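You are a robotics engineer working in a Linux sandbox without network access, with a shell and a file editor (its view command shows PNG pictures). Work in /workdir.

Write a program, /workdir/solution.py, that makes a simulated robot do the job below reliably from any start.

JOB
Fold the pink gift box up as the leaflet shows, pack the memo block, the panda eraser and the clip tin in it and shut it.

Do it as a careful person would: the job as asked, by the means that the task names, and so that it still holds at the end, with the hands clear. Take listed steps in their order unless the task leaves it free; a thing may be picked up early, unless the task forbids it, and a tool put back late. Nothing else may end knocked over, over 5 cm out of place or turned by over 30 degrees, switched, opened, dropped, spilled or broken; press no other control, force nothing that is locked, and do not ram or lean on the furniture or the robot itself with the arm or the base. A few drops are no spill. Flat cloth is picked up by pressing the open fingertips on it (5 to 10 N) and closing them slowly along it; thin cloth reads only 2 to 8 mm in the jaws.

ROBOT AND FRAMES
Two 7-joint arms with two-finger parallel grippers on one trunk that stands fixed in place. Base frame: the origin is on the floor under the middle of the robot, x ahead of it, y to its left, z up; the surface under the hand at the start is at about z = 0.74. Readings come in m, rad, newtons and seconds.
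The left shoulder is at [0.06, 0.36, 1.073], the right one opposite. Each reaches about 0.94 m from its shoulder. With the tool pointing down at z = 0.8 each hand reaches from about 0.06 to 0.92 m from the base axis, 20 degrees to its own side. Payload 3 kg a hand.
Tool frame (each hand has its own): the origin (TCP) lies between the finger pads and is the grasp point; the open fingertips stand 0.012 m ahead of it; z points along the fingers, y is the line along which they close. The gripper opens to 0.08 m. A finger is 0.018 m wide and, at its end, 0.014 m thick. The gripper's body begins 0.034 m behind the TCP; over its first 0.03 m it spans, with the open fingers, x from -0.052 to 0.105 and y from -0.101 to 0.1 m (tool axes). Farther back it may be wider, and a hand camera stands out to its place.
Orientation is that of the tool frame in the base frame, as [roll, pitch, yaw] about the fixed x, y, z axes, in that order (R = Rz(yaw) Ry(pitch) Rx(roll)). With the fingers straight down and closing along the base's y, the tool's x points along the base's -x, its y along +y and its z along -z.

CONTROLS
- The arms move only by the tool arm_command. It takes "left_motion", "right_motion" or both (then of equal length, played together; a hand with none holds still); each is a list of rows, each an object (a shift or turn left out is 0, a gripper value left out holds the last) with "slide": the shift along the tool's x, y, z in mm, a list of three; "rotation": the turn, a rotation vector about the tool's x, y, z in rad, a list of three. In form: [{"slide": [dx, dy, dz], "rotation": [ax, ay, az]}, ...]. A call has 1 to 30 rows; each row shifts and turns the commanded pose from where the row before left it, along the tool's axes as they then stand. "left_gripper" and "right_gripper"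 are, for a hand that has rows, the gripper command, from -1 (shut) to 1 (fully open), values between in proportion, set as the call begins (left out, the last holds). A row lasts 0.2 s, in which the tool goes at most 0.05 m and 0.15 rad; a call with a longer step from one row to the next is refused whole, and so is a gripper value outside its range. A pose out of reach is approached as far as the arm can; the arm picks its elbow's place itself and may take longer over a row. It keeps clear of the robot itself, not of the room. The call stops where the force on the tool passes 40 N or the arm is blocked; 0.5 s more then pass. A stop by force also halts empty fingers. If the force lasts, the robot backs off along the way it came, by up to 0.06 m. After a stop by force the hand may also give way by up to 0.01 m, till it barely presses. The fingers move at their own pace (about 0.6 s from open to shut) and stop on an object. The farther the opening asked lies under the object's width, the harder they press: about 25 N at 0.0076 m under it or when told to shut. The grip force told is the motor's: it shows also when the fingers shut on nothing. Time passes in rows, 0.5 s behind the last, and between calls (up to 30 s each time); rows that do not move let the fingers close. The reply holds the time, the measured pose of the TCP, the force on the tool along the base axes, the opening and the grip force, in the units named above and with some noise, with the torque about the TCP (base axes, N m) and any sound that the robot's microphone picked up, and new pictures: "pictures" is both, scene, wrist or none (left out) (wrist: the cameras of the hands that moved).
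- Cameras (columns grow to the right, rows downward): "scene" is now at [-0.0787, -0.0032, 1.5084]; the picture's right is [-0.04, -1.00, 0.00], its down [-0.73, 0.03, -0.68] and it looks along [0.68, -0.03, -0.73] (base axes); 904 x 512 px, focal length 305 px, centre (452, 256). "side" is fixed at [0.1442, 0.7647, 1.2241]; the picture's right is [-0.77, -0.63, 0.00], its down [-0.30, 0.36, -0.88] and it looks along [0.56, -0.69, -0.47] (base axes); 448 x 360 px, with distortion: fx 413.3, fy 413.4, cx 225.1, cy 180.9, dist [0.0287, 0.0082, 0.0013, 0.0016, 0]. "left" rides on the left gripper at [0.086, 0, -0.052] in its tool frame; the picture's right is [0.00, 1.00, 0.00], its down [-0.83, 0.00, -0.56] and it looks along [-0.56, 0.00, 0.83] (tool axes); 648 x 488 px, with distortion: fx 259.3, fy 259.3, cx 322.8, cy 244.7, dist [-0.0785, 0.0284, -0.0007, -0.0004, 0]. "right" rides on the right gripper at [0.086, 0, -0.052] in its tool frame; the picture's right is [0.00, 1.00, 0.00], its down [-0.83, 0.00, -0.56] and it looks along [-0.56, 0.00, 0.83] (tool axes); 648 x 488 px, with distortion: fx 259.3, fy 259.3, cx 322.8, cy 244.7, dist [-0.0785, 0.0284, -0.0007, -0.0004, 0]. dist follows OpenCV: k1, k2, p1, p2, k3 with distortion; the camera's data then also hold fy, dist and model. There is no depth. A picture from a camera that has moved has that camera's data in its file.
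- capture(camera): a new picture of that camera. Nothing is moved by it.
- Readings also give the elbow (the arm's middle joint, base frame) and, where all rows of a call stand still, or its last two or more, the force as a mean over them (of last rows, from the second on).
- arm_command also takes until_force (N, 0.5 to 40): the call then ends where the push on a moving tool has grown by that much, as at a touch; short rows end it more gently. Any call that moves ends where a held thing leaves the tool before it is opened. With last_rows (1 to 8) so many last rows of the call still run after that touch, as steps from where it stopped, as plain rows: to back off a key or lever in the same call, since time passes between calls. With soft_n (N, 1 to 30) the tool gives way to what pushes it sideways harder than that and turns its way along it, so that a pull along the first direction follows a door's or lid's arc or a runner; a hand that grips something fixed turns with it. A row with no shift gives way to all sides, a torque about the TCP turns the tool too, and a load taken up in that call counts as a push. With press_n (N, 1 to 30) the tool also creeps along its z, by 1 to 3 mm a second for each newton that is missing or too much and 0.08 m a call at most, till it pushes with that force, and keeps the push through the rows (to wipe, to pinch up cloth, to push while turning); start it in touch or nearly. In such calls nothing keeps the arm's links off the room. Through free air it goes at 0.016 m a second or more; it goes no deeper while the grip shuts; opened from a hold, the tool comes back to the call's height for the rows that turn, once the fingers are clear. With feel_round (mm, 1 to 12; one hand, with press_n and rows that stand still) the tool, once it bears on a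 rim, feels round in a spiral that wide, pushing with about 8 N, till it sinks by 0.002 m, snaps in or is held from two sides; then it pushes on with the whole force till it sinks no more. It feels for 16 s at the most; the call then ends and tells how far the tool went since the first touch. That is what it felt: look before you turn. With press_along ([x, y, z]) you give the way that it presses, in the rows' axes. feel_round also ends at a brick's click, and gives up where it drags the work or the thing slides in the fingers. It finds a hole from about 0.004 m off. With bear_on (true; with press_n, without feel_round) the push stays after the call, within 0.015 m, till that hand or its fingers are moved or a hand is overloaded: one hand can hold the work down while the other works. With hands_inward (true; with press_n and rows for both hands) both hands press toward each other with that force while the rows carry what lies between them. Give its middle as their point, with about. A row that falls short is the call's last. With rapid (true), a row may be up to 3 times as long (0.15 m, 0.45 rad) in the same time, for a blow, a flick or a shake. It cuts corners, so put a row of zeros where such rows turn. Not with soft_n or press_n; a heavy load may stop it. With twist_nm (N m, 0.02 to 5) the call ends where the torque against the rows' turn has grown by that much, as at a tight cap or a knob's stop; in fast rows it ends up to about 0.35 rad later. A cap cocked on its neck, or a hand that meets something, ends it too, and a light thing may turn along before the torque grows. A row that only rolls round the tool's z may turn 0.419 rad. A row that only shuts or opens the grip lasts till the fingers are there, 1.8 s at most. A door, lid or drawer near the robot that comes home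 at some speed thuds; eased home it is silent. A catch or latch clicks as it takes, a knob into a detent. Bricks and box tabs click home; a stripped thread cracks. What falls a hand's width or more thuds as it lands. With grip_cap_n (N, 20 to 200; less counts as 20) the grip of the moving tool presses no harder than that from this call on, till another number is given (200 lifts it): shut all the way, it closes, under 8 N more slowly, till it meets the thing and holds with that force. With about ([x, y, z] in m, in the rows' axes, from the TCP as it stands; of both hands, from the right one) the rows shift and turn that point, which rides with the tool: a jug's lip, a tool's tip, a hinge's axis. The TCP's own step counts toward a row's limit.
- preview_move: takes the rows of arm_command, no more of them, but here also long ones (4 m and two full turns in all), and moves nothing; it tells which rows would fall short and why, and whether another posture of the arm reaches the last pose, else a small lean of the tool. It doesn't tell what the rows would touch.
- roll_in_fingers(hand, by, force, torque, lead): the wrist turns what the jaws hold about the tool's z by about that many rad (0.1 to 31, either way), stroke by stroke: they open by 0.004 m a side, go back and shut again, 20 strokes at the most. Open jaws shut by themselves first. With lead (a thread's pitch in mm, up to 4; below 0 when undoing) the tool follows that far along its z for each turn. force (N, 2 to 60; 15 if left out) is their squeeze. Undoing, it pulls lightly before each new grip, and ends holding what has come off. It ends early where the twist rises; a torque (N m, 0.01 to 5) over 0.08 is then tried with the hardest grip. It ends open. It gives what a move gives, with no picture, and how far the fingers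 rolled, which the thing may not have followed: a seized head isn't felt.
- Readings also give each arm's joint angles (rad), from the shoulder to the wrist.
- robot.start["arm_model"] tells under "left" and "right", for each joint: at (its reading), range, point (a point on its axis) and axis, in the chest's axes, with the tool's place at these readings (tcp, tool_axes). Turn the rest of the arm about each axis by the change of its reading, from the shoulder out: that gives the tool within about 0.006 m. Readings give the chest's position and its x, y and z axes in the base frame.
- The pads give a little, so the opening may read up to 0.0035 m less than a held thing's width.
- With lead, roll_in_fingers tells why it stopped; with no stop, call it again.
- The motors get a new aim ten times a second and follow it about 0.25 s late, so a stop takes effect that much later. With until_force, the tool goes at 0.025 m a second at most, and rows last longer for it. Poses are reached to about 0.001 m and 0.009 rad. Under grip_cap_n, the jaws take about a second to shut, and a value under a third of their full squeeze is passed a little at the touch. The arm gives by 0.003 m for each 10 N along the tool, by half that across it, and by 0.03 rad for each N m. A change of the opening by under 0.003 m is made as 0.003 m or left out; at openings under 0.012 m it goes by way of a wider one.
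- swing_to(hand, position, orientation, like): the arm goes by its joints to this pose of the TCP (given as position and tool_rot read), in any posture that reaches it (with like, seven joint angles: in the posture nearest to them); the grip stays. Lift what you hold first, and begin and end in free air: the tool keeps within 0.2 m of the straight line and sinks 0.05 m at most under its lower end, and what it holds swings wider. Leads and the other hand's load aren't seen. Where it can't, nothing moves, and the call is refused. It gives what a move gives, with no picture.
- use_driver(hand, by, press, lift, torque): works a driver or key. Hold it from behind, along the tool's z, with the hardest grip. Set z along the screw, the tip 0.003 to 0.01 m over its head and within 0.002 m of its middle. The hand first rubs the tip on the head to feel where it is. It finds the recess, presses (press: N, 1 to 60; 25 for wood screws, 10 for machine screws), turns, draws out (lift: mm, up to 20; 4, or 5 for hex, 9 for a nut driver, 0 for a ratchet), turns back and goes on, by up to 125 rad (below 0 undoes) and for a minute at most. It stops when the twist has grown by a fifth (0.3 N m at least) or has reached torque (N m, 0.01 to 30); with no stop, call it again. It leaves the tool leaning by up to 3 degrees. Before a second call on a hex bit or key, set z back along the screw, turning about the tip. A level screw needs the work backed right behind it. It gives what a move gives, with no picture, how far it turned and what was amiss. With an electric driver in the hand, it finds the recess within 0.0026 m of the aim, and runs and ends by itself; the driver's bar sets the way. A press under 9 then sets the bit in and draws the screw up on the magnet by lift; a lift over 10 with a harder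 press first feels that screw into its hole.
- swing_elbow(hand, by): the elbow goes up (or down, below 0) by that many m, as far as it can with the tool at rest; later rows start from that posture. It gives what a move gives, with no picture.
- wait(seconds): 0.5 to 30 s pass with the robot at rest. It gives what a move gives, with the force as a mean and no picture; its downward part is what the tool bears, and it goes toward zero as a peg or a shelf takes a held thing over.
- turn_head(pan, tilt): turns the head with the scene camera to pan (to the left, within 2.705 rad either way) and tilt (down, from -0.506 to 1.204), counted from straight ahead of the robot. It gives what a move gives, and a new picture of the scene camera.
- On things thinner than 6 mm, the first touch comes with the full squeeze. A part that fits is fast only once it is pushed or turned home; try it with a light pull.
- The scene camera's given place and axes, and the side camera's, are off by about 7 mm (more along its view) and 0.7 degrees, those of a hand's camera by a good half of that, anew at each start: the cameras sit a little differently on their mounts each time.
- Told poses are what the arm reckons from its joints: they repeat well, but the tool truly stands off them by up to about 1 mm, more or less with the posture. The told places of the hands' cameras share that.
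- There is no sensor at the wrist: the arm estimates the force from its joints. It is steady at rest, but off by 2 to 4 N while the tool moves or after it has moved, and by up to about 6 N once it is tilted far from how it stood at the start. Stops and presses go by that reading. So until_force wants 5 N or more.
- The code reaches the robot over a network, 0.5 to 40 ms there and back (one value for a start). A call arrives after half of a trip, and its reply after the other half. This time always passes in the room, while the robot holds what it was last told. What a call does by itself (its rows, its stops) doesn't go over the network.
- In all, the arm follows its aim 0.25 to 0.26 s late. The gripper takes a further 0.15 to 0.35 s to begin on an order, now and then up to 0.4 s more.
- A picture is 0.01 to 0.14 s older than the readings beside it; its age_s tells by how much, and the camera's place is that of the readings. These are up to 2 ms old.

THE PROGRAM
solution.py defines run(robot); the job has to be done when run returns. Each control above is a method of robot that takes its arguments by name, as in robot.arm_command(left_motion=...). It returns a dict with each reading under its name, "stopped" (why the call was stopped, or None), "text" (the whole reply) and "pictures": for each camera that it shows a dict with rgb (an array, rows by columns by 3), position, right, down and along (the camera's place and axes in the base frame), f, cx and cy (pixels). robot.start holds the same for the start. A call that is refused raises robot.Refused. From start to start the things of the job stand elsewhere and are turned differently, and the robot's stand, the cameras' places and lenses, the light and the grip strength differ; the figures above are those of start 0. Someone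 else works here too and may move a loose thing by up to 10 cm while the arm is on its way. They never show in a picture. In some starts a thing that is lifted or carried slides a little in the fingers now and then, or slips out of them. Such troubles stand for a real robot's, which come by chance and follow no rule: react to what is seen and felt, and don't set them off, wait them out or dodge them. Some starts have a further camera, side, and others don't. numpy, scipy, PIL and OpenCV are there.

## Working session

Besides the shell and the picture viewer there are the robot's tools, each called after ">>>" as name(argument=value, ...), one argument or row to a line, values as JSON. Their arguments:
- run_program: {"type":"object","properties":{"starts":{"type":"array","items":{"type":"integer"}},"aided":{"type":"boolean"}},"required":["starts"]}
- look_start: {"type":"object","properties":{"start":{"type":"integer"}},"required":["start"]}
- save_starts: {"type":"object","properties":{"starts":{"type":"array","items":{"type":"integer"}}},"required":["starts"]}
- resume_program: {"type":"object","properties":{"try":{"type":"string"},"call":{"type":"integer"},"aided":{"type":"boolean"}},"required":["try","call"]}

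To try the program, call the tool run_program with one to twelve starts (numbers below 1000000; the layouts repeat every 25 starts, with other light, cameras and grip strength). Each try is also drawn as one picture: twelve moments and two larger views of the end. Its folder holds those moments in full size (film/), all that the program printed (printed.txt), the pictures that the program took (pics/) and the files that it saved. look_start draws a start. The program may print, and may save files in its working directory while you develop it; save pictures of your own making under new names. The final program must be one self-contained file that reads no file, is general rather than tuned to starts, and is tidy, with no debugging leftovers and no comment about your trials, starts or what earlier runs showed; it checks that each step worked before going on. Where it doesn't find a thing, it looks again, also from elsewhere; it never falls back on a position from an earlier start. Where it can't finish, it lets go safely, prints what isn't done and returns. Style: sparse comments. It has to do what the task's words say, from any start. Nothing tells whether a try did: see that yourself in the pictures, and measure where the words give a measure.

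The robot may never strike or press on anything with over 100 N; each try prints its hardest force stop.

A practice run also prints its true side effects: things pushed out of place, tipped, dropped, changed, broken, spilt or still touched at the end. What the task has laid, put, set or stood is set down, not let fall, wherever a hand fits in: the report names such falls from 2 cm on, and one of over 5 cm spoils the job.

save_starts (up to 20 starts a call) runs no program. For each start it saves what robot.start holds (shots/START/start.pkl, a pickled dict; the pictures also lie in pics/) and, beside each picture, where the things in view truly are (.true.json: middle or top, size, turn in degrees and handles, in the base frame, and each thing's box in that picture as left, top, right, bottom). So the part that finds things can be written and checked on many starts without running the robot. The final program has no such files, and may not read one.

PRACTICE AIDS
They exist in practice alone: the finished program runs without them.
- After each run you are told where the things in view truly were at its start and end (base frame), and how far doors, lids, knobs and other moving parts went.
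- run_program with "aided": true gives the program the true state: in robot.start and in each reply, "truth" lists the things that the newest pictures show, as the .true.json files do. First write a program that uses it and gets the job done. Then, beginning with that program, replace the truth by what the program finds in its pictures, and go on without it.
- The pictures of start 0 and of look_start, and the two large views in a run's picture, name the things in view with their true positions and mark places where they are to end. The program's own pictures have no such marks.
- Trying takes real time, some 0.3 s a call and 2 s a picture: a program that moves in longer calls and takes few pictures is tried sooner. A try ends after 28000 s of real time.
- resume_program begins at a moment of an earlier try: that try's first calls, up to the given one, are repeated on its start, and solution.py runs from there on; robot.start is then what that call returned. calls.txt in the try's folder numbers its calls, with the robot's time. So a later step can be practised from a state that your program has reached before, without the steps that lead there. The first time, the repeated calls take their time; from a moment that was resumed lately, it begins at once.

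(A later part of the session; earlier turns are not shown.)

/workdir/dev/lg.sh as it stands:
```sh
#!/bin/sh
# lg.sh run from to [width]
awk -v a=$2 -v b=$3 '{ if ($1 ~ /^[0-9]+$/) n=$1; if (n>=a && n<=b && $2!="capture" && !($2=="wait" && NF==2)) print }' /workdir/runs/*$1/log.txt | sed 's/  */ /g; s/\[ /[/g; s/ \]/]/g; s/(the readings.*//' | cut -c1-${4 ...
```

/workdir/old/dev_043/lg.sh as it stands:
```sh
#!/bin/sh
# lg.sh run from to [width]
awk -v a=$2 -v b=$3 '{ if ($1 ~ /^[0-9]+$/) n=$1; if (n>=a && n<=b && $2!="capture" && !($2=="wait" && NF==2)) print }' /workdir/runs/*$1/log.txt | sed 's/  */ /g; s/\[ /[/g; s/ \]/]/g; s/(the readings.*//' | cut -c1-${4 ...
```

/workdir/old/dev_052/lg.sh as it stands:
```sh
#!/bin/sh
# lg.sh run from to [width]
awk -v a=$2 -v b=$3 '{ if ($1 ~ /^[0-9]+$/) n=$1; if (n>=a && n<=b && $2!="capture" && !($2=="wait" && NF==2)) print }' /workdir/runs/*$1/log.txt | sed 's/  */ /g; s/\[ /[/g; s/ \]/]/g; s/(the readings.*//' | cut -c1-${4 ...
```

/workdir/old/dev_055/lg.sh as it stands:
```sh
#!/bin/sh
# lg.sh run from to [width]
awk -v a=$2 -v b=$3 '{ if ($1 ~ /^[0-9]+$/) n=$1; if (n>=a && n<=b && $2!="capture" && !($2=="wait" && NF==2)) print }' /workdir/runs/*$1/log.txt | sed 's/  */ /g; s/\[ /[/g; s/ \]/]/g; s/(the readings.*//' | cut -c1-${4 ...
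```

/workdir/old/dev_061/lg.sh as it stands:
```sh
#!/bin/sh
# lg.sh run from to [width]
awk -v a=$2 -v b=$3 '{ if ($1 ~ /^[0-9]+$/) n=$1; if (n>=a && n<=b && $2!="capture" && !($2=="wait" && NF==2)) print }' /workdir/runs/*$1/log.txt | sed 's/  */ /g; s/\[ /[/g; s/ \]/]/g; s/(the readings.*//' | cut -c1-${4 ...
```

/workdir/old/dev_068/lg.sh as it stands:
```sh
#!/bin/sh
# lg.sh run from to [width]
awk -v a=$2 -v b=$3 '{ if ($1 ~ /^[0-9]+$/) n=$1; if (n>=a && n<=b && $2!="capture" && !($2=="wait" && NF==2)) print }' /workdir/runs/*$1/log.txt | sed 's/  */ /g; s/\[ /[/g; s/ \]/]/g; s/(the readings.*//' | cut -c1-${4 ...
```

>>> run_program(
  starts=[111,117,122,101,103,105],
  aided=true,
)

```text
start 111: the program ran to its end; ended at 1199 s after 654 calls; force stops 2, the hardest at 40 N; side effects: none; picture: runs/069_start111/film.png
truly, at the start (base frame, m): pink gift box middle [0.497, 0.073, 0.741], turned -23.0 degrees; memo block middle [0.553, -0.297, 0.753], turned 63.0 degrees; pink gift box inside top [0.498, 0.075, 0.743], turned -23.0 degrees; panda eraser middle [0.484, -0.257, 0.752], turned 54.0 degrees; clip tin middle [0.629, -0.341, 0.753], turned 60.0 degrees; pink gift box left side middle [0.39, 0.118, 0.741], turned to 0.0 degrees (shut 90.0, open 0.0); pink gift box left front ear middle [0.349, 0.019, 0.741], turned to -0.0 degrees (shut 90.0, open 0.0); pink gift box front wall middle [0.456, -0.025, 0.741], turned to -0.0 degrees (shut 90.0, open 0.0); blue present tray middle [0.56, -0.301, 0.746], turned -30.0 degrees; pink gift box wall top middle [0.445, -0.051, 0.741], turned to -0.0 degrees (shut 90.0, open 0.0); pink gift box inner wall middle [0.434, -0.076, 0.741], turned to 0.0 degrees (shut 90.0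, open 0.0); pink gift box left back ear middle [0.432, 0.216, 0.741], turned to 0.0 degrees (shut 90.0, open 0.0); pink gift box back wall middle [0.539, 0.171, 0.741], turned to -0.0 degrees (shut 90.0, open 0.0); pink gift box right side middle [0.604, 0.028, 0.741], turned to 0.0 degrees (shut 90.0, open 0.0); pink gift box right front ear middle [0.562, -0.071, 0.741], turned to -0.0 degrees (shut 90.0, open 0.0); pink gift box right back ear middle [0.645, 0.125, 0.741], turned to 0.0 degrees (shut 90.0, open 0.0)
truly, at the end (base frame, m): pink gift box middle [0.555, 0.07, 0.741], turned 0.0 degrees; memo block middle [0.588, 0.088, 0.752], turned 90.0 degrees; pink gift box inside top [0.555, 0.072, 0.743], turned 0.0 degrees; panda eraser middle [0.555, 0.035, 0.751], turned -180.0 degrees; clip tin middle [0.517, 0.088, 0.752], turned 58.0 degrees; pink gift box wall top middle [0.555, -0.008, 0.791], turned to 78.7 degrees (shut 90.0, open 0.0); pink gift box front wall middle [0.555, -0.012, 0.766], turned to 89.6 degrees (shut 90.0, open 0.0); pink gift box inner wall middle [0.555, -0.005, 0.768], turned to 100.5 degrees (shut 90.0, open 0.0); pink gift box lid flap middle [0.555, 0.0, 0.766], turned to 85.3 degrees (shut 90.0, open 0.0); pink gift box right front ear middle [0.617, -0.008, 0.766], turned to 89.6 degrees (shut 90.0, open 0.0); pink gift box left front ear middle [0.493, -0.008, 0.766], turned to 89.6 degrees (shut 90.0, open 0.0); pink gift box lid middle [0.555, 0.077, 0.788], turned to 94.2 degrees (shut 90.0, open 0.0); pink gift box left lid wing middle [0.467, 0.075, 0.769], turned to 87.9 degrees (shut 90.0, open 0.0); pink gift box left side middle [0.463, 0.07, 0.766], turned to 89.5 degrees (shut 90.0, open 0.0); pink gift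 box left back ear middle [0.491, 0.148, 0.766], turned to 89.8 degrees (shut 90.0, open 0.0); blue present tray middle [0.56, -0.301, 0.746], turned -30.0 degrees
truly, parts that move: pink gift box left side turns from 90 (shut) to 0 (open) degrees: 0 at the start, 0 to 145.2 on the way, 89.5 at the end; pink gift box left front ear turns from 90 (shut) to 0 (open) degrees: -0 at the start, -20.2 to 158.4 on the way, 89.6 at the end; pink gift box front wall turns from 90 (shut) to 0 (open) degrees: -0 at the start, -1.1 to 92 on the way, 89.6 at the end; pink gift box wall top turns from 90 (shut) to 0 (open) degrees: -0 at the start, -0.4 to 93.2 on the way, 78.7 at the end; pink gift box inner wall turns from 90 (shut) to 0 (open) degrees: 0 at the start, 0 to 109.7 on the way, 100.5 at the end; pink gift box left back ear turns from 90 (shut) to 0 (open) degrees: 0 at the start, -20.6 to 157.2 on the way, 89.8 at the end; pink gift box back wall turns from 90 (shut) to 0 (open) degrees: -0 at the start, -4.9 to 90.5 on the way, 87.6 at the end; pink gift box right side turns from 90 (shut) to 0 (open) degrees: 0 at the start, 0 to 146.5 on the way, 89.5 at the end
HARD at call 144
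RETREAT Stuck('stopped in row 10 (left hand): the force on the tool passed its limit at 40 N (the  call 144
HARD at call 164
RETREAT Stuck('stopped in row 12 (left hand): the force on the tool passed its limit at 40 N (the  call 164
all done t=1199

start 117: the program ran to its end; ended at 1177 s after 611 calls; force stops 2, the hardest at 40 N; side effects: none; picture: runs/069_start117/film.png
truly, at the start (base frame, m): pink gift box middle [0.603, 0.114, 0.741], turned 11.0 degrees; memo block middle [0.664, -0.27, 0.753], turned 41.0 degrees; pink gift box inside top [0.602, 0.115, 0.743], turned 11.0 degrees; panda eraser middle [0.614, -0.207, 0.752], turned 32.0 degrees; clip tin middle [0.718, -0.339, 0.753], turned 38.0 degrees; blue present tray middle [0.669, -0.276, 0.746], turned -52.0 degrees; pink gift box left side middle [0.489, 0.092, 0.741], turned to 0.0 degrees (shut 90.0, open 0.0); pink gift box left back ear middle [0.469, 0.196, 0.741], turned to 0.0 degrees (shut 90.0, open 0.0); pink gift box back wall middle [0.583, 0.218, 0.741], turned to -0.0 degrees (shut 90.0, open 0.0); pink gift box left front ear middle [0.508, -0.013, 0.741], turned to -0.0 degrees (shut 90.0, open 0.0); pink gift box front wall middle [0.622, 0.009, 0.741], turned to -0.0 degrees (shut 90.0, open 0.0); pink gift box inner wall middle [0.632, -0.045, 0.741], turned to 0.0 degrees (shut 90.0, open 0.0); pink gift box wall top middle [0.627, -0.018, 0.741], turned to -0.0 degrees (shut 90.0, open 0.0); pink gift box left lid wing middle [0.46, 0.301, 0.741], turned to 0.0 degrees (shut 90.0, open 0.0); pink gift box right side middle [0.717, 0.135, 0.741], turned to 0.0 degrees (shut 90.0, open 0.0); pink gift box lid middle [0.565, 0.317, 0.741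], turned to 0.0 degrees (shut 90.0, open 0.0)
truly, at the end (base frame, m): pink gift box middle [0.561, 0.069, 0.741], turned -1.0 degrees; memo block middle [0.595, 0.085, 0.752], turned 90.0 degrees; pink gift box inside top [0.561, 0.071, 0.743], turned -1.0 degrees; panda eraser middle [0.561, 0.034, 0.751], turned -2.0 degrees; clip tin middle [0.525, 0.085, 0.752], turned 37.0 degrees; pink gift box wall top middle [0.56, -0.009, 0.791], turned to 80.5 degrees (shut 90.0, open 0.0); pink gift box front wall middle [0.56, -0.013, 0.766], turned to 89.5 degrees (shut 90.0, open 0.0); pink gift box inner wall middle [0.56, -0.005, 0.768], turned to 98.7 degrees (shut 90.0, open 0.0); pink gift box lid flap middle [0.56, -0.001, 0.765], turned to 85.3 degrees (shut 90.0, open 0.0); pink gift box right front ear middle [0.623, -0.01, 0.766], turned to 89.6 degrees (shut 90.0, open 0.0); pink gift box left front ear middle [0.498, -0.008, 0.766], turned to 89.6 degrees (shut 90.0, open 0.0); pink gift box lid middle [0.561, 0.076, 0.788], turned to 94.3 degrees (shut 90.0, open 0.0); pink gift box left lid wing middle [0.473, 0.075, 0.769], turned to 87.8 degrees (shut 90.0, open 0.0); pink gift box left side middle [0.469, 0.07, 0.766], turned to 89.5 degrees (shut 90.0, open 0.0); pink gift box left back ear middle [0.498, 0.148, 0.766], turned to 89.8 degrees (shut 90.0, open 0.0); pink gift box back wall middle [0.562, 0.152, 0.766], turned to 87.6 degrees (shut 90.0, open 0.0)
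truly, parts that move: pink gift box left side turns from 90 (shut) to 0 (open) degrees: 0 at the start, 0 to 147.5 on the way, 89.5 at the end; pink gift box left back ear turns from 90 (shut) to 0 (open) degrees: 0 at the start, -26.8 to 157 on the way, 89.8 at the end; pink gift box back wall turns from 90 (shut) to 0 (open) degrees: -0 at the start, -5.8 to 90.5 on the way, 87.6 at the end; pink gift box left front ear turns from 90 (shut) to 0 (open) degrees: -0 at the start, -26.4 to 155.8 on the way, 89.6 at the end; pink gift box front wall turns from 90 (shut) to 0 (open) degrees: -0 at the start, -0.9 to 91.4 on the way, 89.5 at the end; pink gift box inner wall turns from 90 (shut) to 0 (open) degrees: 0 at the start, 0 to 109.4 on the way, 98.7 at the end; pink gift box wall top turns from 90 (shut) to 0 (open) degrees: -0 at the start, -0.4 to 98.1 on the way, 80.5 at the end; pink gift box left lid wing turns from 90 (shut) to 0 (open) degrees: 0 at the start, 0 to 148.3 on the way, 87.8 at the end
HARD at call 143
RETREAT Stuck('stopped in row 10 (left hand): the force on the tool passed its limit at 40 N (the  call 143
HARD at call 167
RETREAT Stuck('stopped in row 7 (left hand): the force on the tool passed its limit at 40 N (the r call 167
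all done t=1177

start 122: the program ran to its end; ended at 1078 s after 578 calls; force stops 1, the hardest at 40 N; side effects: none; picture: runs/069_start122/film.png
truly, at the start (base frame, m): pink gift box middle [0.589, 0.139, 0.741], turned 22.0 degrees; memo block middle [0.543, -0.221, 0.753], turned 6.0 degrees; pink gift box inside top [0.588, 0.141, 0.743], turned 22.0 degrees; panda eraser middle [0.539, -0.141, 0.752], turned -3.0 degrees; clip tin middle [0.549, -0.308, 0.753], turned 3.0 degrees; blue present tray middle [0.544, -0.229, 0.746], turned -87.0 degrees; pink gift box left back ear middle [0.442, 0.195, 0.741], turned to 0.0 degrees (shut 90.0, open 0.0); pink gift box back wall middle [0.549, 0.238, 0.741], turned to -0.0 degrees (shut 90.0, open 0.0); pink gift box left side middle [0.481, 0.096, 0.741], turned to 0.0 degrees (shut 90.0, open 0.0); pink gift box left lid wing middle [0.412, 0.296, 0.741], turned to 0.0 degrees (shut 90.0, open 0.0); pink gift box lid middle [0.512, 0.332, 0.741], turned to 0.0 degrees (shut 90.0, open 0.0); pink gift box right back ear middle [0.657, 0.28, 0.741], turned to 0.0 degrees (shut 90.0, open 0.0); pink gift box left front ear middle [0.52, -0.003, 0.741], turned to -0.0 degrees (shut 90.0, open 0.0); pink gift box right side middle [0.697, 0.182, 0.741], turned to 0.0 degrees (shut 90.0, open 0.0); pink gift box front wall middle [0.628, 0.041, 0.741], turned to -0.0 degrees (shut 90.0, open 0.0); pink gift box right lid wing middle [0.609, 0.374, 0.741], turned to 0.0 degrees (shut 90.0, open 0.0)
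truly, at the end (base frame, m): pink gift box middle [0.564, 0.077, 0.741], turned -1.0 degrees; memo block middle [0.602, 0.093, 0.752], turned -91.0 degrees; pink gift box inside top [0.564, 0.078, 0.743], turned -1.0 degrees; panda eraser middle [0.562, 0.042, 0.751], turned -1.0 degrees; clip tin middle [0.529, 0.094, 0.752], turned -5.0 degrees; pink gift box wall top middle [0.564, -0.002, 0.791], turned to 80.3 degrees (shut 90.0, open 0.0); pink gift box front wall middle [0.563, -0.005, 0.766], turned to 89.5 degrees (shut 90.0, open 0.0); pink gift box inner wall middle [0.564, 0.002, 0.768], turned to 98.8 degrees (shut 90.0, open 0.0); pink gift box lid flap middle [0.564, 0.007, 0.764], turned to 84.8 degrees (shut 90.0, open 0.0); pink gift box left front ear middle [0.501, -0.001, 0.766], turned to 89.6 degrees (shut 90.0, open 0.0); pink gift box right front ear middle [0.626, -0.002, 0.766], turned to 89.6 degrees (shut 90.0, open 0.0); blue present tray middle [0.543, -0.228, 0.746], turned -86.0 degrees; pink gift box lid middle [0.564, 0.084, 0.787], turned to 94.9 degrees (shut 90.0, open 0.0); pink gift box left lid wing middle [0.478, 0.082, 0.768], turned to 91.6 degrees (shut 90.0, open 0.0); pink gift box left side middle [0.473, 0.078, 0.766], turned to 89.7 degrees (shut 90.0, open 0.0); pink gift box left back ear middle [0.501, 0.156, 0.766], turned to 89.8 degrees (shut 90.0, open 0.0)
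truly, parts that move: pink gift box left back ear turns from 90 (shut) to 0 (open) degrees: 0 at the start, -25.5 to 157.6 on the way, 89.8 at the end; pink gift box back wall turns from 90 (shut) to 0 (open) degrees: -0 at the start, -4.4 to 90.5 on the way, 87.6 at the end; pink gift box left side turns from 90 (shut) to 0 (open) degrees: 0 at the start, 0 to 147.1 on the way, 89.7 at the end; pink gift box left lid wing turns from 90 (shut) to 0 (open) degrees: 0 at the start, 0 to 156.2 on the way, 91.6 at the end; pink gift box lid turns from 90 (shut) to 0 (open) degrees: 0 at the start, -0.2 to 94.9 on the way, 94.9 at the end; pink gift box right back ear turns from 90 (shut) to 0 (open) degrees: 0 at the start, -20.1 to 156.6 on the way, 89.8 at the end; pink gift box left front ear turns from 90 (shut) to 0 (open) degrees: -0 at the start, -25.2 to 156.4 on the way, 89.6 at the end; pink gift box right side turns from 90 (shut) to 0 (open) degrees: 0 at the start, 0 to 145.1 on the way, 89.7 at the end
HARD at call 246
RETREAT Stuck('stopped in row 3 (right hand): the force on the tool passed its limit at 40 N (the  call 247
all done t=1078

start 101: the program ran to its end; ended at 1054 s after 554 calls; force stops 0; side effects: none; picture: runs/069_start101/film.png
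truly, at the start (base frame, m): pink gift box middle [0.642, 0.247, 0.741], turned -5.0 degrees; memo block middle [0.658, -0.07, 0.753], turned -75.0 degrees; pink gift box inside top [0.642, 0.249, 0.743], turned -5.0 degrees; panda eraser middle [0.736, -0.053, 0.752], turned -84.0 degrees; clip tin middle [0.572, -0.089, 0.753], turned -78.0 degrees; pink gift box left back ear middle [0.535, 0.362, 0.741], turned to 0.0 degrees (shut 90.0, open 0.0); pink gift box left lid wing middle [0.554, 0.466, 0.741], turned to 0.0 degrees (shut 90.0, open 0.0); pink gift box back wall middle [0.651, 0.353, 0.741], turned to -0.0 degrees (shut 90.0, open 0.0); pink gift box lid middle [0.659, 0.454, 0.741], turned to 0.0 degrees (shut 90.0, open 0.0); pink gift box left side middle [0.526, 0.257, 0.741], turned to 0.0 degrees (shut 90.0, open 0.0); pink gift box lid flap middle [0.667, 0.55, 0.741], turned to 0.0 degrees (shut 90.0, open 0.0); blue present tray middle [0.65, -0.072, 0.746], turned -168.0 degrees; pink gift box right lid wing middle [0.765, 0.448, 0.741], turned to 0.0 degrees (shut 90.0, open 0.0); pink gift box right back ear middle [0.766, 0.343, 0.741], turned to 0.0 degrees (shut 90.0, open 0.0); pink gift box left front ear middle [0.517, 0.15, 0.741], turned to -0.0 degrees (shut 90.0, open 0.0); pink gift box right side middle [0.758, 0.237, 0.741], turned to 0.0 degrees (shut 90.0, open 0.0)
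truly, at the end (base frame, m): pink gift box middle [0.609, 0.145, 0.741], turned -1.0 degrees; memo block middle [0.645, 0.16, 0.752], turned -91.0 degrees; pink gift box inside top [0.609, 0.146, 0.743], turned -1.0 degrees; panda eraser middle [0.608, 0.111, 0.751], turned 3.0 degrees; clip tin middle [0.574, 0.162, 0.752], turned -116.0 degrees; pink gift box wall top middle [0.608, 0.066, 0.791], turned to 79.8 degrees (shut 90.0, open 0.0); blue present tray middle [0.656, -0.079, 0.746], turned -167.0 degrees; pink gift box front wall middle [0.608, 0.063, 0.766], turned to 89.5 degrees (shut 90.0, open 0.0); pink gift box inner wall middle [0.608, 0.07, 0.768], turned to 99.2 degrees (shut 90.0, open 0.0); pink gift box lid flap middle [0.609, 0.075, 0.766], turned to 85.6 degrees (shut 90.0, open 0.0); pink gift box right front ear middle [0.671, 0.066, 0.766], turned to 89.6 degrees (shut 90.0, open 0.0); pink gift box left front ear middle [0.546, 0.067, 0.766], turned to 89.6 degrees (shut 90.0, open 0.0); pink gift box lid middle [0.609, 0.152, 0.788], turned to 94.1 degrees (shut 90.0, open 0.0); pink gift box left lid wing middle [0.523, 0.15, 0.769], turned to 91.8 degrees (shut 90.0, open 0.0); pink gift box left side middle [0.517, 0.146, 0.766], turned to 89.5 degrees (shut 90.0, open 0.0); pink gift box left back ear middle [0.546, 0.224, 0.766], turned to 89.8 degrees (shut 90.0, open 0.0)
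truly, parts that move: pink gift box left back ear turns from 90 (shut) to 0 (open) degrees: 0 at the start, -24.1 to 156.4 on the way, 89.8 at the end; pink gift box left lid wing turns from 90 (shut) to 0 (open) degrees: 0 at the start, -1.4 to 155.9 on the way, 91.8 at the end; pink gift box back wall turns from 90 (shut) to 0 (open) degrees: -0 at the start, -11.2 to 90.5 on the way, 87.6 at the end; pink gift box lid turns from 90 (shut) to 0 (open) degrees: 0 at the start, -0.2 to 94.1 on the way, 94.1 at the end; pink gift box left side turns from 90 (shut) to 0 (open) degrees: 0 at the start, -0.1 to 146.6 on the way, 89.5 at the end; pink gift box lid flap turns from 90 (shut) to 0 (open) degrees: 0 at the start, 0 to 102.5 on the way, 85.6 at the end; pink gift box right lid wing turns from 90 (shut) to 0 (open) degrees: 0 at the start, 0 to 148.6 on the way, 87.8 at the end; pink gift box right back ear turns from 90 (shut) to 0 (open) degrees: 0 at the start, -21.4 to 157.3 on the way, 89.8 at the end
all done t=1054

start 103: the program ran to its end; ended at 1047 s after 560 calls; force stops 1, the hardest at 40 N; side effects: none; picture: runs/069_start103/film.png
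truly, at the start (base frame, m): pink gift box middle [0.645, 0.308, 0.741], turned 28.0 degrees; memo block middle [0.727, -0.122, 0.753], turned 79.0 degrees; pink gift box inside top [0.644, 0.309, 0.743], turned 28.0 degrees; panda eraser middle [0.649, -0.103, 0.752], turned 70.0 degrees; clip tin middle [0.813, -0.142, 0.753], turned 76.0 degrees; pink gift box left back ear middle [0.493, 0.345, 0.741], turned to 0.0 degrees (shut 90.0, open 0.0); pink gift box left side middle [0.543, 0.252, 0.741], turned to 0.0 degrees (shut 90.0, open 0.0); pink gift box back wall middle [0.594, 0.401, 0.741], turned to -0.0 degrees (shut 90.0, open 0.0); pink gift box left lid wing middle [0.452, 0.442, 0.741], turned to 0.0 degrees (shut 90.0, open 0.0); pink gift box left front ear middle [0.594, 0.158, 0.741], turned to -0.0 degrees (shut 90.0, open 0.0); pink gift box lid middle [0.546, 0.49, 0.741], turned to -0.0 degrees (shut 90.0, open 0.0); blue present tray middle [0.735, -0.124, 0.746], turned -14.0 degrees; pink gift box front wall middle [0.696, 0.214, 0.741], turned to -0.0 degrees (shut 90.0, open 0.0); pink gift box wall top middle [0.709, 0.19, 0.741], turned to -0.0 degrees (shut 90.0, open 0.0); pink gift box right back ear middle [0.697, 0.456, 0.741], turned to 0.0 degrees (shut 90.0, open 0.0); pink gift box right side middle [0.747, 0.363, 0.741], turned to 0.0 degrees (shut 90.0, open 0.0)
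truly, at the end (base frame, m): pink gift box middle [0.558, 0.092, 0.741], turned 0.0 degrees; memo block middle [0.591, 0.108, 0.752], turned 90.0 degrees; pink gift box inside top [0.558, 0.094, 0.743], turned 0.0 degrees; panda eraser middle [0.557, 0.056, 0.751], turned -179.0 degrees; clip tin middle [0.52, 0.109, 0.752], turned -51.0 degrees; pink gift box wall top middle [0.558, 0.014, 0.791], turned to 81.2 degrees (shut 90.0, open 0.0); pink gift box front wall middle [0.558, 0.01, 0.766], turned to 89.5 degrees (shut 90.0, open 0.0); pink gift box inner wall middle [0.558, 0.017, 0.767], turned to 98.0 degrees (shut 90.0, open 0.0); pink gift box lid flap middle [0.558, 0.022, 0.765], turned to 85.2 degrees (shut 90.0, open 0.0); pink gift box left front ear middle [0.495, 0.014, 0.766], turned to 89.6 degrees (shut 90.0, open 0.0); pink gift box right front ear middle [0.62, 0.013, 0.766], turned to 89.6 degrees (shut 90.0, open 0.0); pink gift box lid middle [0.558, 0.099, 0.788], turned to 94.4 degrees (shut 90.0, open 0.0); pink gift box left lid wing middle [0.47, 0.097, 0.769], turned to 88.6 degrees (shut 90.0, open 0.0); pink gift box left side middle [0.466, 0.092, 0.766], turned to 89.5 degrees (shut 90.0, open 0.0); pink gift box left back ear middle [0.494, 0.171, 0.766], turned to 89.6 degrees (shut 90.0, open 0.0); blue present tray middle [0.735, -0.123, 0.746], turned -14.0 degrees
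truly, parts that move: pink gift box left back ear turns from 90 (shut) to 0 (open) degrees: 0 at the start, -25.8 to 157.3 on the way, 89.6 at the end; pink gift box left side turns from 90 (shut) to 0 (open) degrees: 0 at the start, 0 to 147.2 on the way, 89.5 at the end; pink gift box back wall turns from 90 (shut) to 0 (open) degrees: -0 at the start, -6.1 to 90.5 on the way, 87.5 at the end; pink gift box left lid wing turns from 90 (shut) to 0 (open) degrees: 0 at the start, 0 to 153.5 on the way, 88.6 at the end; pink gift box left front ear turns from 90 (shut) to 0 (open) degrees: -0 at the start, -25.5 to 157.1 on the way, 89.6 at the end; pink gift box lid turns from 90 (shut) to 0 (open) degrees: -0 at the start, -2.2 to 94.4 on the way, 94.4 at the end; pink gift box front wall turns from 90 (shut) to 0 (open) degrees: -0 at the start, -1.2 to 91.4 on the way, 89.5 at the end; pink gift box wall top turns from 90 (shut) to 0 (open) degrees: -0 at the start, -0.5 to 98.1 on the way, 81.2 at the end
HARD at call 219
RETREAT Stuck('stopped in row 3 (left hand): the force on the tool passed its limit at 40 N (the r call 220
all done t=1047

start 105: the program ran to its end; ended at 1003 s after 512 calls; force stops 1, the hardest at 40 N; side effects: none; picture: runs/069_start105/film.png
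truly, at the start (base frame, m): pink gift box middle [0.594, 0.06, 0.741], turned 28.0 degrees; memo block middle [0.654, -0.31, 0.753], turned 52.0 degrees; pink gift box inside top [0.593, 0.061, 0.743], turned 28.0 degrees; panda eraser middle [0.594, -0.257, 0.752], turned 43.0 degrees; clip tin middle [0.721, -0.367, 0.753], turned 49.0 degrees; pink gift box back wall middle [0.544, 0.154, 0.741], turned to -0.0 degrees (shut 90.0, open 0.0); pink gift box left side middle [0.491, 0.005, 0.741], turned to 0.0 degrees (shut 90.0, open 0.0); pink gift box left back ear middle [0.442, 0.099, 0.741], turned to 0.0 degrees (shut 90.0, open 0.0); pink gift box front wall middle [0.644, -0.034, 0.741], turned to -0.0 degrees (shut 90.0, open 0.0); pink gift box right side middle [0.697, 0.114, 0.741], turned to -0.0 degrees (shut 90.0, open 0.0); pink gift box lid middle [0.497, 0.243, 0.741], turned to -0.0 degrees (shut 90.0, open 0.0); pink gift box right back ear middle [0.647, 0.207, 0.741], turned to 0.0 degrees (shut 90.0, open 0.0); pink gift box left front ear middle [0.542, -0.089, 0.741], turned to -0.0 degrees (shut 90.0, open 0.0); pink gift box left lid wing middle [0.402, 0.196, 0.741], turned to 0.0 degrees (shut 90.0, open 0.0); pink gift box wall top middle [0.657, -0.059, 0.741], turned to -0.0 degrees (shut 90.0, open 0.0); pink gift box inner wall middle [0.67, -0.083, 0.741], turned to -0.0 degrees (shut 90.0, open 0.0)
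truly, at the end (base frame, m): pink gift box middle [0.563, 0.073, 0.741], turned 0.0 degrees; memo block middle [0.598, 0.089, 0.752], turned 91.0 degrees; pink gift box inside top [0.563, 0.075, 0.743], turned 0.0 degrees; panda eraser middle [0.562, 0.04, 0.751], turned 180.0 degrees; clip tin middle [0.525, 0.089, 0.752], turned 50.0 degrees; pink gift box wall top middle [0.563, -0.006, 0.791], turned to 81.9 degrees (shut 90.0, open 0.0); pink gift box front wall middle [0.563, -0.009, 0.766], turned to 89.5 degrees (shut 90.0, open 0.0); pink gift box inner wall middle [0.563, -0.002, 0.767], turned to 97.2 degrees (shut 90.0, open 0.0); pink gift box lid flap middle [0.563, 0.003, 0.764], turned to 84.8 degrees (shut 90.0, open 0.0); pink gift box right front ear middle [0.625, -0.006, 0.766], turned to 89.6 degrees (shut 90.0, open 0.0); pink gift box left front ear middle [0.5, -0.005, 0.766], turned to 89.6 degrees (shut 90.0, open 0.0); pink gift box lid middle [0.563, 0.08, 0.787], turned to 94.9 degrees (shut 90.0, open 0.0); pink gift box left lid wing middle [0.476, 0.078, 0.768], turned to 88.7 degrees (shut 90.0, open 0.0); pink gift box left side middle [0.471, 0.073, 0.766], turned to 89.7 degrees (shut 90.0, open 0.0); pink gift box left back ear middle [0.499, 0.151, 0.766], turned to 89.7 degrees (shut 90.0, open 0.0); pink gift box back wall middle [0.563, 0.156, 0.766], turned to 87.6 degrees (shut 90.0, open 0.0)
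truly, parts that move: pink gift box back wall turns from 90 (shut) to 0 (open) degrees: -0 at the start, -5.1 to 90.5 on the way, 87.6 at the end; pink gift box left side turns from 90 (shut) to 0 (open) degrees: 0 at the start, 0 to 146.2 on the way, 89.7 at the end; pink gift box left back ear turns from 90 (shut) to 0 (open) degrees: 0 at the start, -23.1 to 156.8 on the way, 89.7 at the end; pink gift box front wall turns from 90 (shut) to 0 (open) degrees: -0 at the start, -1.3 to 91.3 on the way, 89.5 at the end; pink gift box right side turns from 90 (shut) to 0 (open) degrees: -0 at the start, -0 to 147.4 on the way, 89.7 at the end; pink gift box lid turns from 90 (shut) to 0 (open) degrees: -0 at the start, -2.6 to 94.9 on the way, 94.9 at the end; pink gift box right back ear turns from 90 (shut) to 0 (open) degrees: 0 at the start, -26.3 to 156.5 on the way, 89.8 at the end; pink gift box left front ear turns from 90 (shut) to 0 (open) degrees: -0 at the start, -22.8 to 157.1 on the way, 89.6 at the end
HARD at call 227
RETREAT Stuck('stopped in row 2 (left hand): the force on the tool passed its limit at 40 N (the r call 228
all done t=1003
```

```bash
cd /workdir; sh dev/lg.sh 069_start111 134 168 190; echo ------; sh dev/lg.sh 069_start117 136 170 190
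```

```text
134 r [10.5 -64.8 17.3] e[0.5 1.2 8.6] F [-1 -1 0] w80 |o1 [0 1 1] 0 TOUCH
135 r [11.2 -64.2 17.] F [-5 -5 24] w80 |o1 [0 2 1] 0 
136 l [-0.5 69.4 200.6] F [0 1 0] w80 |o25 [0 2 1] 0 
FIT v20 left good 133 0.69 at [534.4 179.2] -0.3 doubt [0.3 0.3 0.1] err [0.1 -1.3] 0.1 
139 l [-161.5 54.3 27.7] F [0 0 1] w0/20N |o26 [0 2 1] 0 
140 l [-160.8 54.9 17.5] F [-1 0 1] w0/20N |o25 [0 2 1] 0 
141 l [-161. 54.7 12.4] e[0. -0.3 4.7] F [-1 0 0] w0/20N |o25 [0 2 1] 0 TOUCH
142 l [-161.2 54.7 12.7] F [0 1 0] w0/20N |o25 [0 2 1] 0 
143 l [-161.2 54.7 12.7] F [0 1 0] w0/21N |o25 [0 2 1] 0 
HARD at call 144
144 l [-151.4 55.5 12.4] e[-5.4 0.5 -0.5] F [0 2 -1] w0/20N |o2 [2 2 1] -1 stopped in row 10 (left hand): the force on the tool passed its limit at 40 N 
RETREAT Stuck('stopped in row 10 (left hand): the force on the tool passed its limit at 40 N (the call 144
145 l [-151.8 55.7 149.5] F [0 1 0] w0 |o1 [3 2 1] -1 ls=8 
146 r [11.3 -64.9 41.8] e[0.6 0. 24.8] F [1 0 -2] w80 |o1 [3 2 1] -1 
147 r [11.8 -64.9 149.7] F [0 1 -3] w80 |o1 [3 2 1] -1 
148 l [-151.6 55.6 149.4] F [0 1 1] w0 |o3 [3 2 1] -1 
149 r [11.8 -64.7 149.4] F [0 1 -3] w80 |o1 [3 2 1] -1 
150 l [0.1 70.4 199.6] F [-1 1 0] w80 |o1 [3 2 1] -1 
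FIT v21 left good 153 0.81 at [538.1 179.5] -0.8 doubt [0.3 0.3 0.1] err [0.9 -1.] 0.1 far=19(24.9) near=9(7.7)
153 l [0.1 70. 199.6] F [-1 0 0] w80 |o1 [-1 1 1] -0 
154 r [10.3 -65.6 119.2] F [-1 -1 -1] w80 |o1 [-1 1 1] -0 
155 r [10.1 -65.4 72.] F [0 0 -1] w80 |o1 [-1 1 1] -0 
156 r [10.2 -64.8 22.3] F [0 -1 0] w80 |o1 [-1 1 1] -0 
157 r [10.8 -64.6 17.4] e[0.8 1.4 8.7] F [-1 -1 1] w80 |o1 [0 1 1] -0 TOUCH
158 r [11. -64.4 17.] F [-8 -5 25] w80 |o1 [0 1 1] -0 
159 l [-0.4 69.7 200.1] F [-1 1 1] w80 |o27 [0 1 1] -0 
FIT v22 left good 132 0.69 at [538.3 180.1] -0.8 doubt [0.3 0.3 0.1] err [0.5 -1.3] 0.0 
162 l [-161.6 54.8 28.8] F [0 1 1] w0/20N |o27 [0 1 1] -0 
163 l [-161.5 54.4 18.9] F [-1 1 2] w0/20N |o25 [0 1 1] -0 
HARD at call 164
164 l [-161. 54.5 12.1] e[0. -0.5 4.4] F [0 -1 0] w3/2N |o2 [0 1 1] -0 stopped in row 12 (left hand): the force on the tool passed its limit at 40 N 
RETREAT Stuck('stopped in row 12 (left hand): the force on the tool passed its limit at 40 N (the call 164
165 l [-161.4 54.8 150.3] F [2 0 0] w0 |o0 [0 1 1] -0 rfe=1 
166 r [11. -65. 41.7] e[0.2 0. 24.7] F [-1 -2 -2] w80 |o2 [0 1 1] -0 
167 r [11.2 -64.9 149.9] F [-2 1 0] w80 |o2 [0 1 1] -0 
168 l [-161.3 54.8 150.1] F [2 0 0] w0 |o2 [0 1 1] -0 
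------
FIT v20 left good 186 0.91 at [592.5 181.6] 0.3 doubt [0.3 0.2 0.1] err [0.2 0.] -0.0 far=85(84.8) near=8(8.7)
138 l [-0.1 69.7 199.8] F [0 1 0] w80 |o25 [0 0 2] -0 
FIT v21 left good 182 0.89 at [592.5 181.6] 0.3 doubt [0.3 0.2 0.1] err [0. 0.1] 0.1 far=85(84.8) near=8(8.7)
141 l [-161.4 55. 28.1] F [-1 -2 0] w0 |o25 [1 0 2] -0 
142 l [-160.4 54.5 18.1] F [0 -1 2] w0 |o24 [1 0 2] -0 
HARD at call 143
143 l [-160.8 55. 12.5] e[0.2 0. 4.8] F [-1 -1 1] w0 |o1 [1 0 2] -0 stopped in row 10 (left hand): the force on the tool passed its limit at 40 N 
RETREAT Stuck('stopped in row 10 (left hand): the force on the tool passed its limit at 40 N (the call 143
144 l [-160.8 54.9 149.] F [-2 0 0] w0 |o2 [1 0 1] -0 
145 r [10.1 -159.8 40.9] e[0.4 -0.1 24.7] F [-1 1 -1] w80 |o3 [1 0 2] -0 
146 r [10.3 -159.7 149.3] F [0 1 0] w80 |o3 [1 0 2] -0 
147 l [-160.7 55. 148.8] F [-3 0 0] w0 |o1 [1 0 2] -0 
148 r [10.3 -159.5 149.1] F [0 1 0] w80 |o3 [1 0 2] -0 
149 l [0.5 69.8 198.3] e[0.5 -0.2 -1.7] F [-2 0 1] w80 |o1 [1 0 2] -0 
FIT v22 left good 175 0.87 at [592.7 181.4] 0.3 doubt [0.3 0.2 0.1] err [0.1 -0.2] 0.0 far=85(84.8) near=8(8.7)
152 l [0. 69.9 198.5] F [-1 0 1] w80 |o1 [0 1 2] -0 
153 r [9.9 -160. 119.8] F [-1 2 1] w80 |o2 [0 1 2] -0 
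154 r [10.1 -159.9 72.8] F [-1 2 0] w80 |o2 [0 1 2] -0 
155 r [9.6 -160.2 21.8] F [-1 1 2] w80 |o2 [0 1 2] -0 
156 r [10.1 -159.3 16.4] e[0.1 0.7 7.7] F [-1 1 1] w80 |o3 [0 1 2] -0 TOUCH
157 r [11.1 -158.6 16.] F [-7 -3 24] w80 |o3 [1 2 1] -0 
158 l [-0.5 70. 199.] F [-2 -1 1] w80 |o25 [1 2 1] -0 
FIT v23 left good 179 0.88 at [593.9 182.4] 0.4 doubt [0.3 0.2 0.1] err [0.2 -0.1] -0.0 far=85(84.7) near=8(8.7)
161 l [-161.4 55.3 26.8] F [-2 -1 1] w0 |o27 [0 1 2] -0 
162 l [-161. 55.1 16.4] F [0 0 1] w0 |o26 [0 1 2] -0 
163 l [-161.6 54.9 12.5] e[-0.6 -0.1 4.8] F [-1 -1 0] w0 |o25 [0 1 2] -0 TOUCH
164 l [-160.4 54.8 12.8] F [-2 0 -1] w0 |o25 [0 1 2] -0 
165 l [-160.4 54.8 12.8] F [-2 0 -1] w0 |o25 [0 1 2] -0 
166 l [-151. 56.2 13.] e[-5. 1.2 0.] F [-4 2 0] w0 |o23 [2 1 1] -0 TOUCH
HARD at call 167
167 l [-150. 53.9 12.2] e[-4. -1.1 -0.7] F [0 0 1] w0 |o2 [4 1 2] -1 ls=8 stopped in row 7 (left hand): the force on the tool passed its limit at 40 N 
RETREAT Stuck('stopped in row 7 (left hand): the force on the tool passed its limit at 40 N (the r call 167
168 l [-149.6 53.8 150.1] F [-4 -1 -1] w0 |o2 [4 1 1] -1 
169 r [11.1 -160.1 40.] e[1.4 -0.4 24.] F [-2 1 1] w80 |o3 [4 1 2] -1 
170 r [11.1 -160. 150.] F [1 3 0] w80 |o3 [4 1 2] -1 
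```

```bash
cd /workdir; sh dev/lg.sh 069_start122 236 250 190; echo ------; sh dev/lg.sh 069_start103 210 223 190; echo -----; sh dev/lg.sh 069_start105 218 231 190
```

```text
237 r [0.1 -117.4 105.6] F [-1 1 0] w0/17N |o15 [2 1 3] 0 1 iw=4 wt=4 fw=72 bw=1 
238 r [0.4 -120.3 200.3] F [-1 1 1] w80 |o16 [2 0 2] 0 bw=-1 iw=1 wt=1 fw=45 
FIT v27 right good 157 0.93 at [556.3 183.5] -0.1 doubt [0.4 0.3 0.1] err [-0.7 0.2] -0.1 front=47(45.0) top=-2(0.7)
DONE raise_front edge 406.0 goal [552. 180.] tray -88.04485543355591
STAGE roll_front () call 240 t=453
241 r [0.4 -210.6 63.] F [-2 -4 3] w45 |o16 [1 -1 2] 0 
242 r [0.3 -117. 92.4] F [1 -4 1] w45 |o15 [1 0 5] 0 2 iw=3 wt=3 fw=87 bw=2 
243 r [0.6 -79.5 68.1] e[0.6 -1.8 1.5] F [-1 -7 3] w44 |o16 [1 -1 1] 0 wt=42 iw=12 fw=92 rfe=105 lfe=109 bw=-0 
244 r [0.5 -73.2 48.] e[0.5 0.7 3.3] F [-2 -4 9] w46 |o15 [1 -1 1] 0 wt=81 fw=91 rfe=98 lfe=98 rs=88 
245 r [0.8 -70.9 45.3] e[0.8 0.9 2.5] F [-2 -2 4] w40 |o15 [1 -1 1] 0 wt=97 rfe=94 lfe=94 rs=90 ls=90 
HARD at call 246
246 r [1.3 -68.5 46.7] e[1.3 0.1 7.1] ea8 F [0 -2 4] w35/4N |o2 [2 0 1] 0 iw=16 stopped in row 3 (right hand): the force on the tool passed its limit at 40 N 
247 r [1.5 -68.3 46.3] F [-1 -3 3] w43 |o2 [2 0 1] 0 iw=13 rfe=93 lfe=93 
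RETREAT Stuck('stopped in row 3 (right hand): the force on the tool passed its limit at 40 N (the call 247
248 r [0.7 -69. 148.] e[-0.6 -0.5 -2.] F [-1 -1 0] w43 |o3 [1 6 2] 0 iw=5 wt=54 fw=52 rfe=90 
249 l [11. 189. 39.5] e[1.3 0.7 24.5] F [0 0 0] w80 |o3 [1 6 2] 0 
250 l [10.9 189.1 150.6] F [-2 1 -1] w80 |o1 [1 6 2] 0 lfe=90 rs=85 ls=86 
------
210 r [0.5 -211.2 65.] F [0 -1 0] w45 |o15 [0 0 2] 0 
211 r [-0.1 -118.7 93.7] F [0 -3 2] w45 |o15 [0 0 5] 0 3 iw=3 wt=3 fw=86 bw=2 
212 r [-0.3 -80.4 67.6] e[-0.3 -2.9 1.3] F [-2 -5 2] w44 |o15 [1 0 1] 0 wt=42 iw=12 fw=91 lfe=106 rfe=103 bw=-0 
213 r [-0.3 -74.7 46.9] e[-0.3 -0.7 2.2] F [-3 0 6] w46 |o15 [1 0 1] 0 wt=83 fw=90 lfe=97 rfe=97 ls=88 
214 r [-0.4 -72.6 44.9] e[-0.4 -0.8 2.1] F [-1 -2 6] w40 |o15 [1 0 1] 0 wt=97 lfe=93 rfe=93 ls=91 
215 r [0.2 -68.7 43.5] e[0.2 -0.1 3.9] F [1 1 4] w36 |o14 [1 0 1] 0 iw=25 rs=91 
216 r [0.6 -67.5 32.7] e[0.6 -0.7 3.] F [2 0 3] w32 |o14 [1 0 1] 0 iw=45 lfe=92 rfe=92 
217 r [0. -67.4 26.8] e[0. -0.6 3.1] F [0 -1 4] w32/2N |o15 [1 0 1] 0 iw=50 
218 r [-0.6 -67.3 19.6] e[-0.6 -0.5 1.9] F [1 1 2] w32 |o14 [1 0 1] 0 iw=54 
HARD at call 219
219 r [-0.1 -70.1 18.1] e[-0.1 2.9 0.4] F [0 -1 3] w25/19N |o4 [1 1 2] 0 iw=68 fw=89 wt=93 lfe=90 rfe=90 ls=90 stopped in row 3 (left hand): the force on the tool passed its limit at 40 N 
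220 r [-0.9 -69.2 18.] F [-1 0 0] w35 |o3 [1 -3 2] 0 iw=58 fw=88 wt=90 rs=89 
RETREAT Stuck('stopped in row 3 (left hand): the force on the tool passed its limit at 40 N (the r call 220
221 r [0.1 -67.5 150.] e[0.2 2.6 0.] F [-1 0 0] w33 |o3 [1 -6 2] 0 iw=32 lf=1 wt=56 rbe=90 fw=52 lfe=89 lbe=91 
222 l [8.5 188.8 39.7] e[0.6 0.2 24.9] F [-2 0 3] w80 |o1 [1 -6 2] 0 
223 l [9. 188.9 150.5] F [1 -1 2] w80 |o1 [1 -6 2] 0 rfe=89 ls=86 rs=85 
-----
219 r [0. -77.4 20.6] F [-1 -1 0] w17/22N |o14 [0 -2 2] -0 iw=93 l=1 wt=76 bw=-1 
221 r [-0.3 -80. 20.3] F [1 5 -4] w14/29N |o14 [0 -2 3] -0 1 fw=90 iw=107 l=4 wt=70 bw=-5 
223 r [0.3 -79.3 20.9] e[0.3 -1.1 2.2] F [-2 -4 3] w9/21N |o16 [0 -2 2] -0 iw=109 l=0 wt=72 bw=-0 ls=88 
225 r [0. -76.7 20.] F [0 -2 0] w31 |o16 [0 -2 2] -0 iw=99 wt=80 
HARD at call 227
227 r [0.5 -75. 19.8] e[0.5 -2. 2.1] F [0 -1 -1] w9/22N |o3 [1 3 2] -0 wt=82 heard: click, click stopped in row 2 (left hand): the force on the tool passed its limit at 40 N 
228 r [0.5 -75. 19.8] F [0 -1 -1] w34 |o2 [1 3 1] -0 iw=98 
RETREAT Stuck('stopped in row 2 (left hand): the force on the tool passed its limit at 40 N (the r call 228
229 r [1.2 -75.6 150.3] F [0 -2 -1] w34 |o2 [1 3 2] -0 rbe=91 
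230 l [10.4 188.4 40.2] e[2.6 -0.3 24.9] F [1 0 1] w80 |o2 [1 3 2] -0 
231 l [9.3 189.2 149.8] F [1 -1 0] w80 |o2 [1 3 2] -0 rs=89 
```

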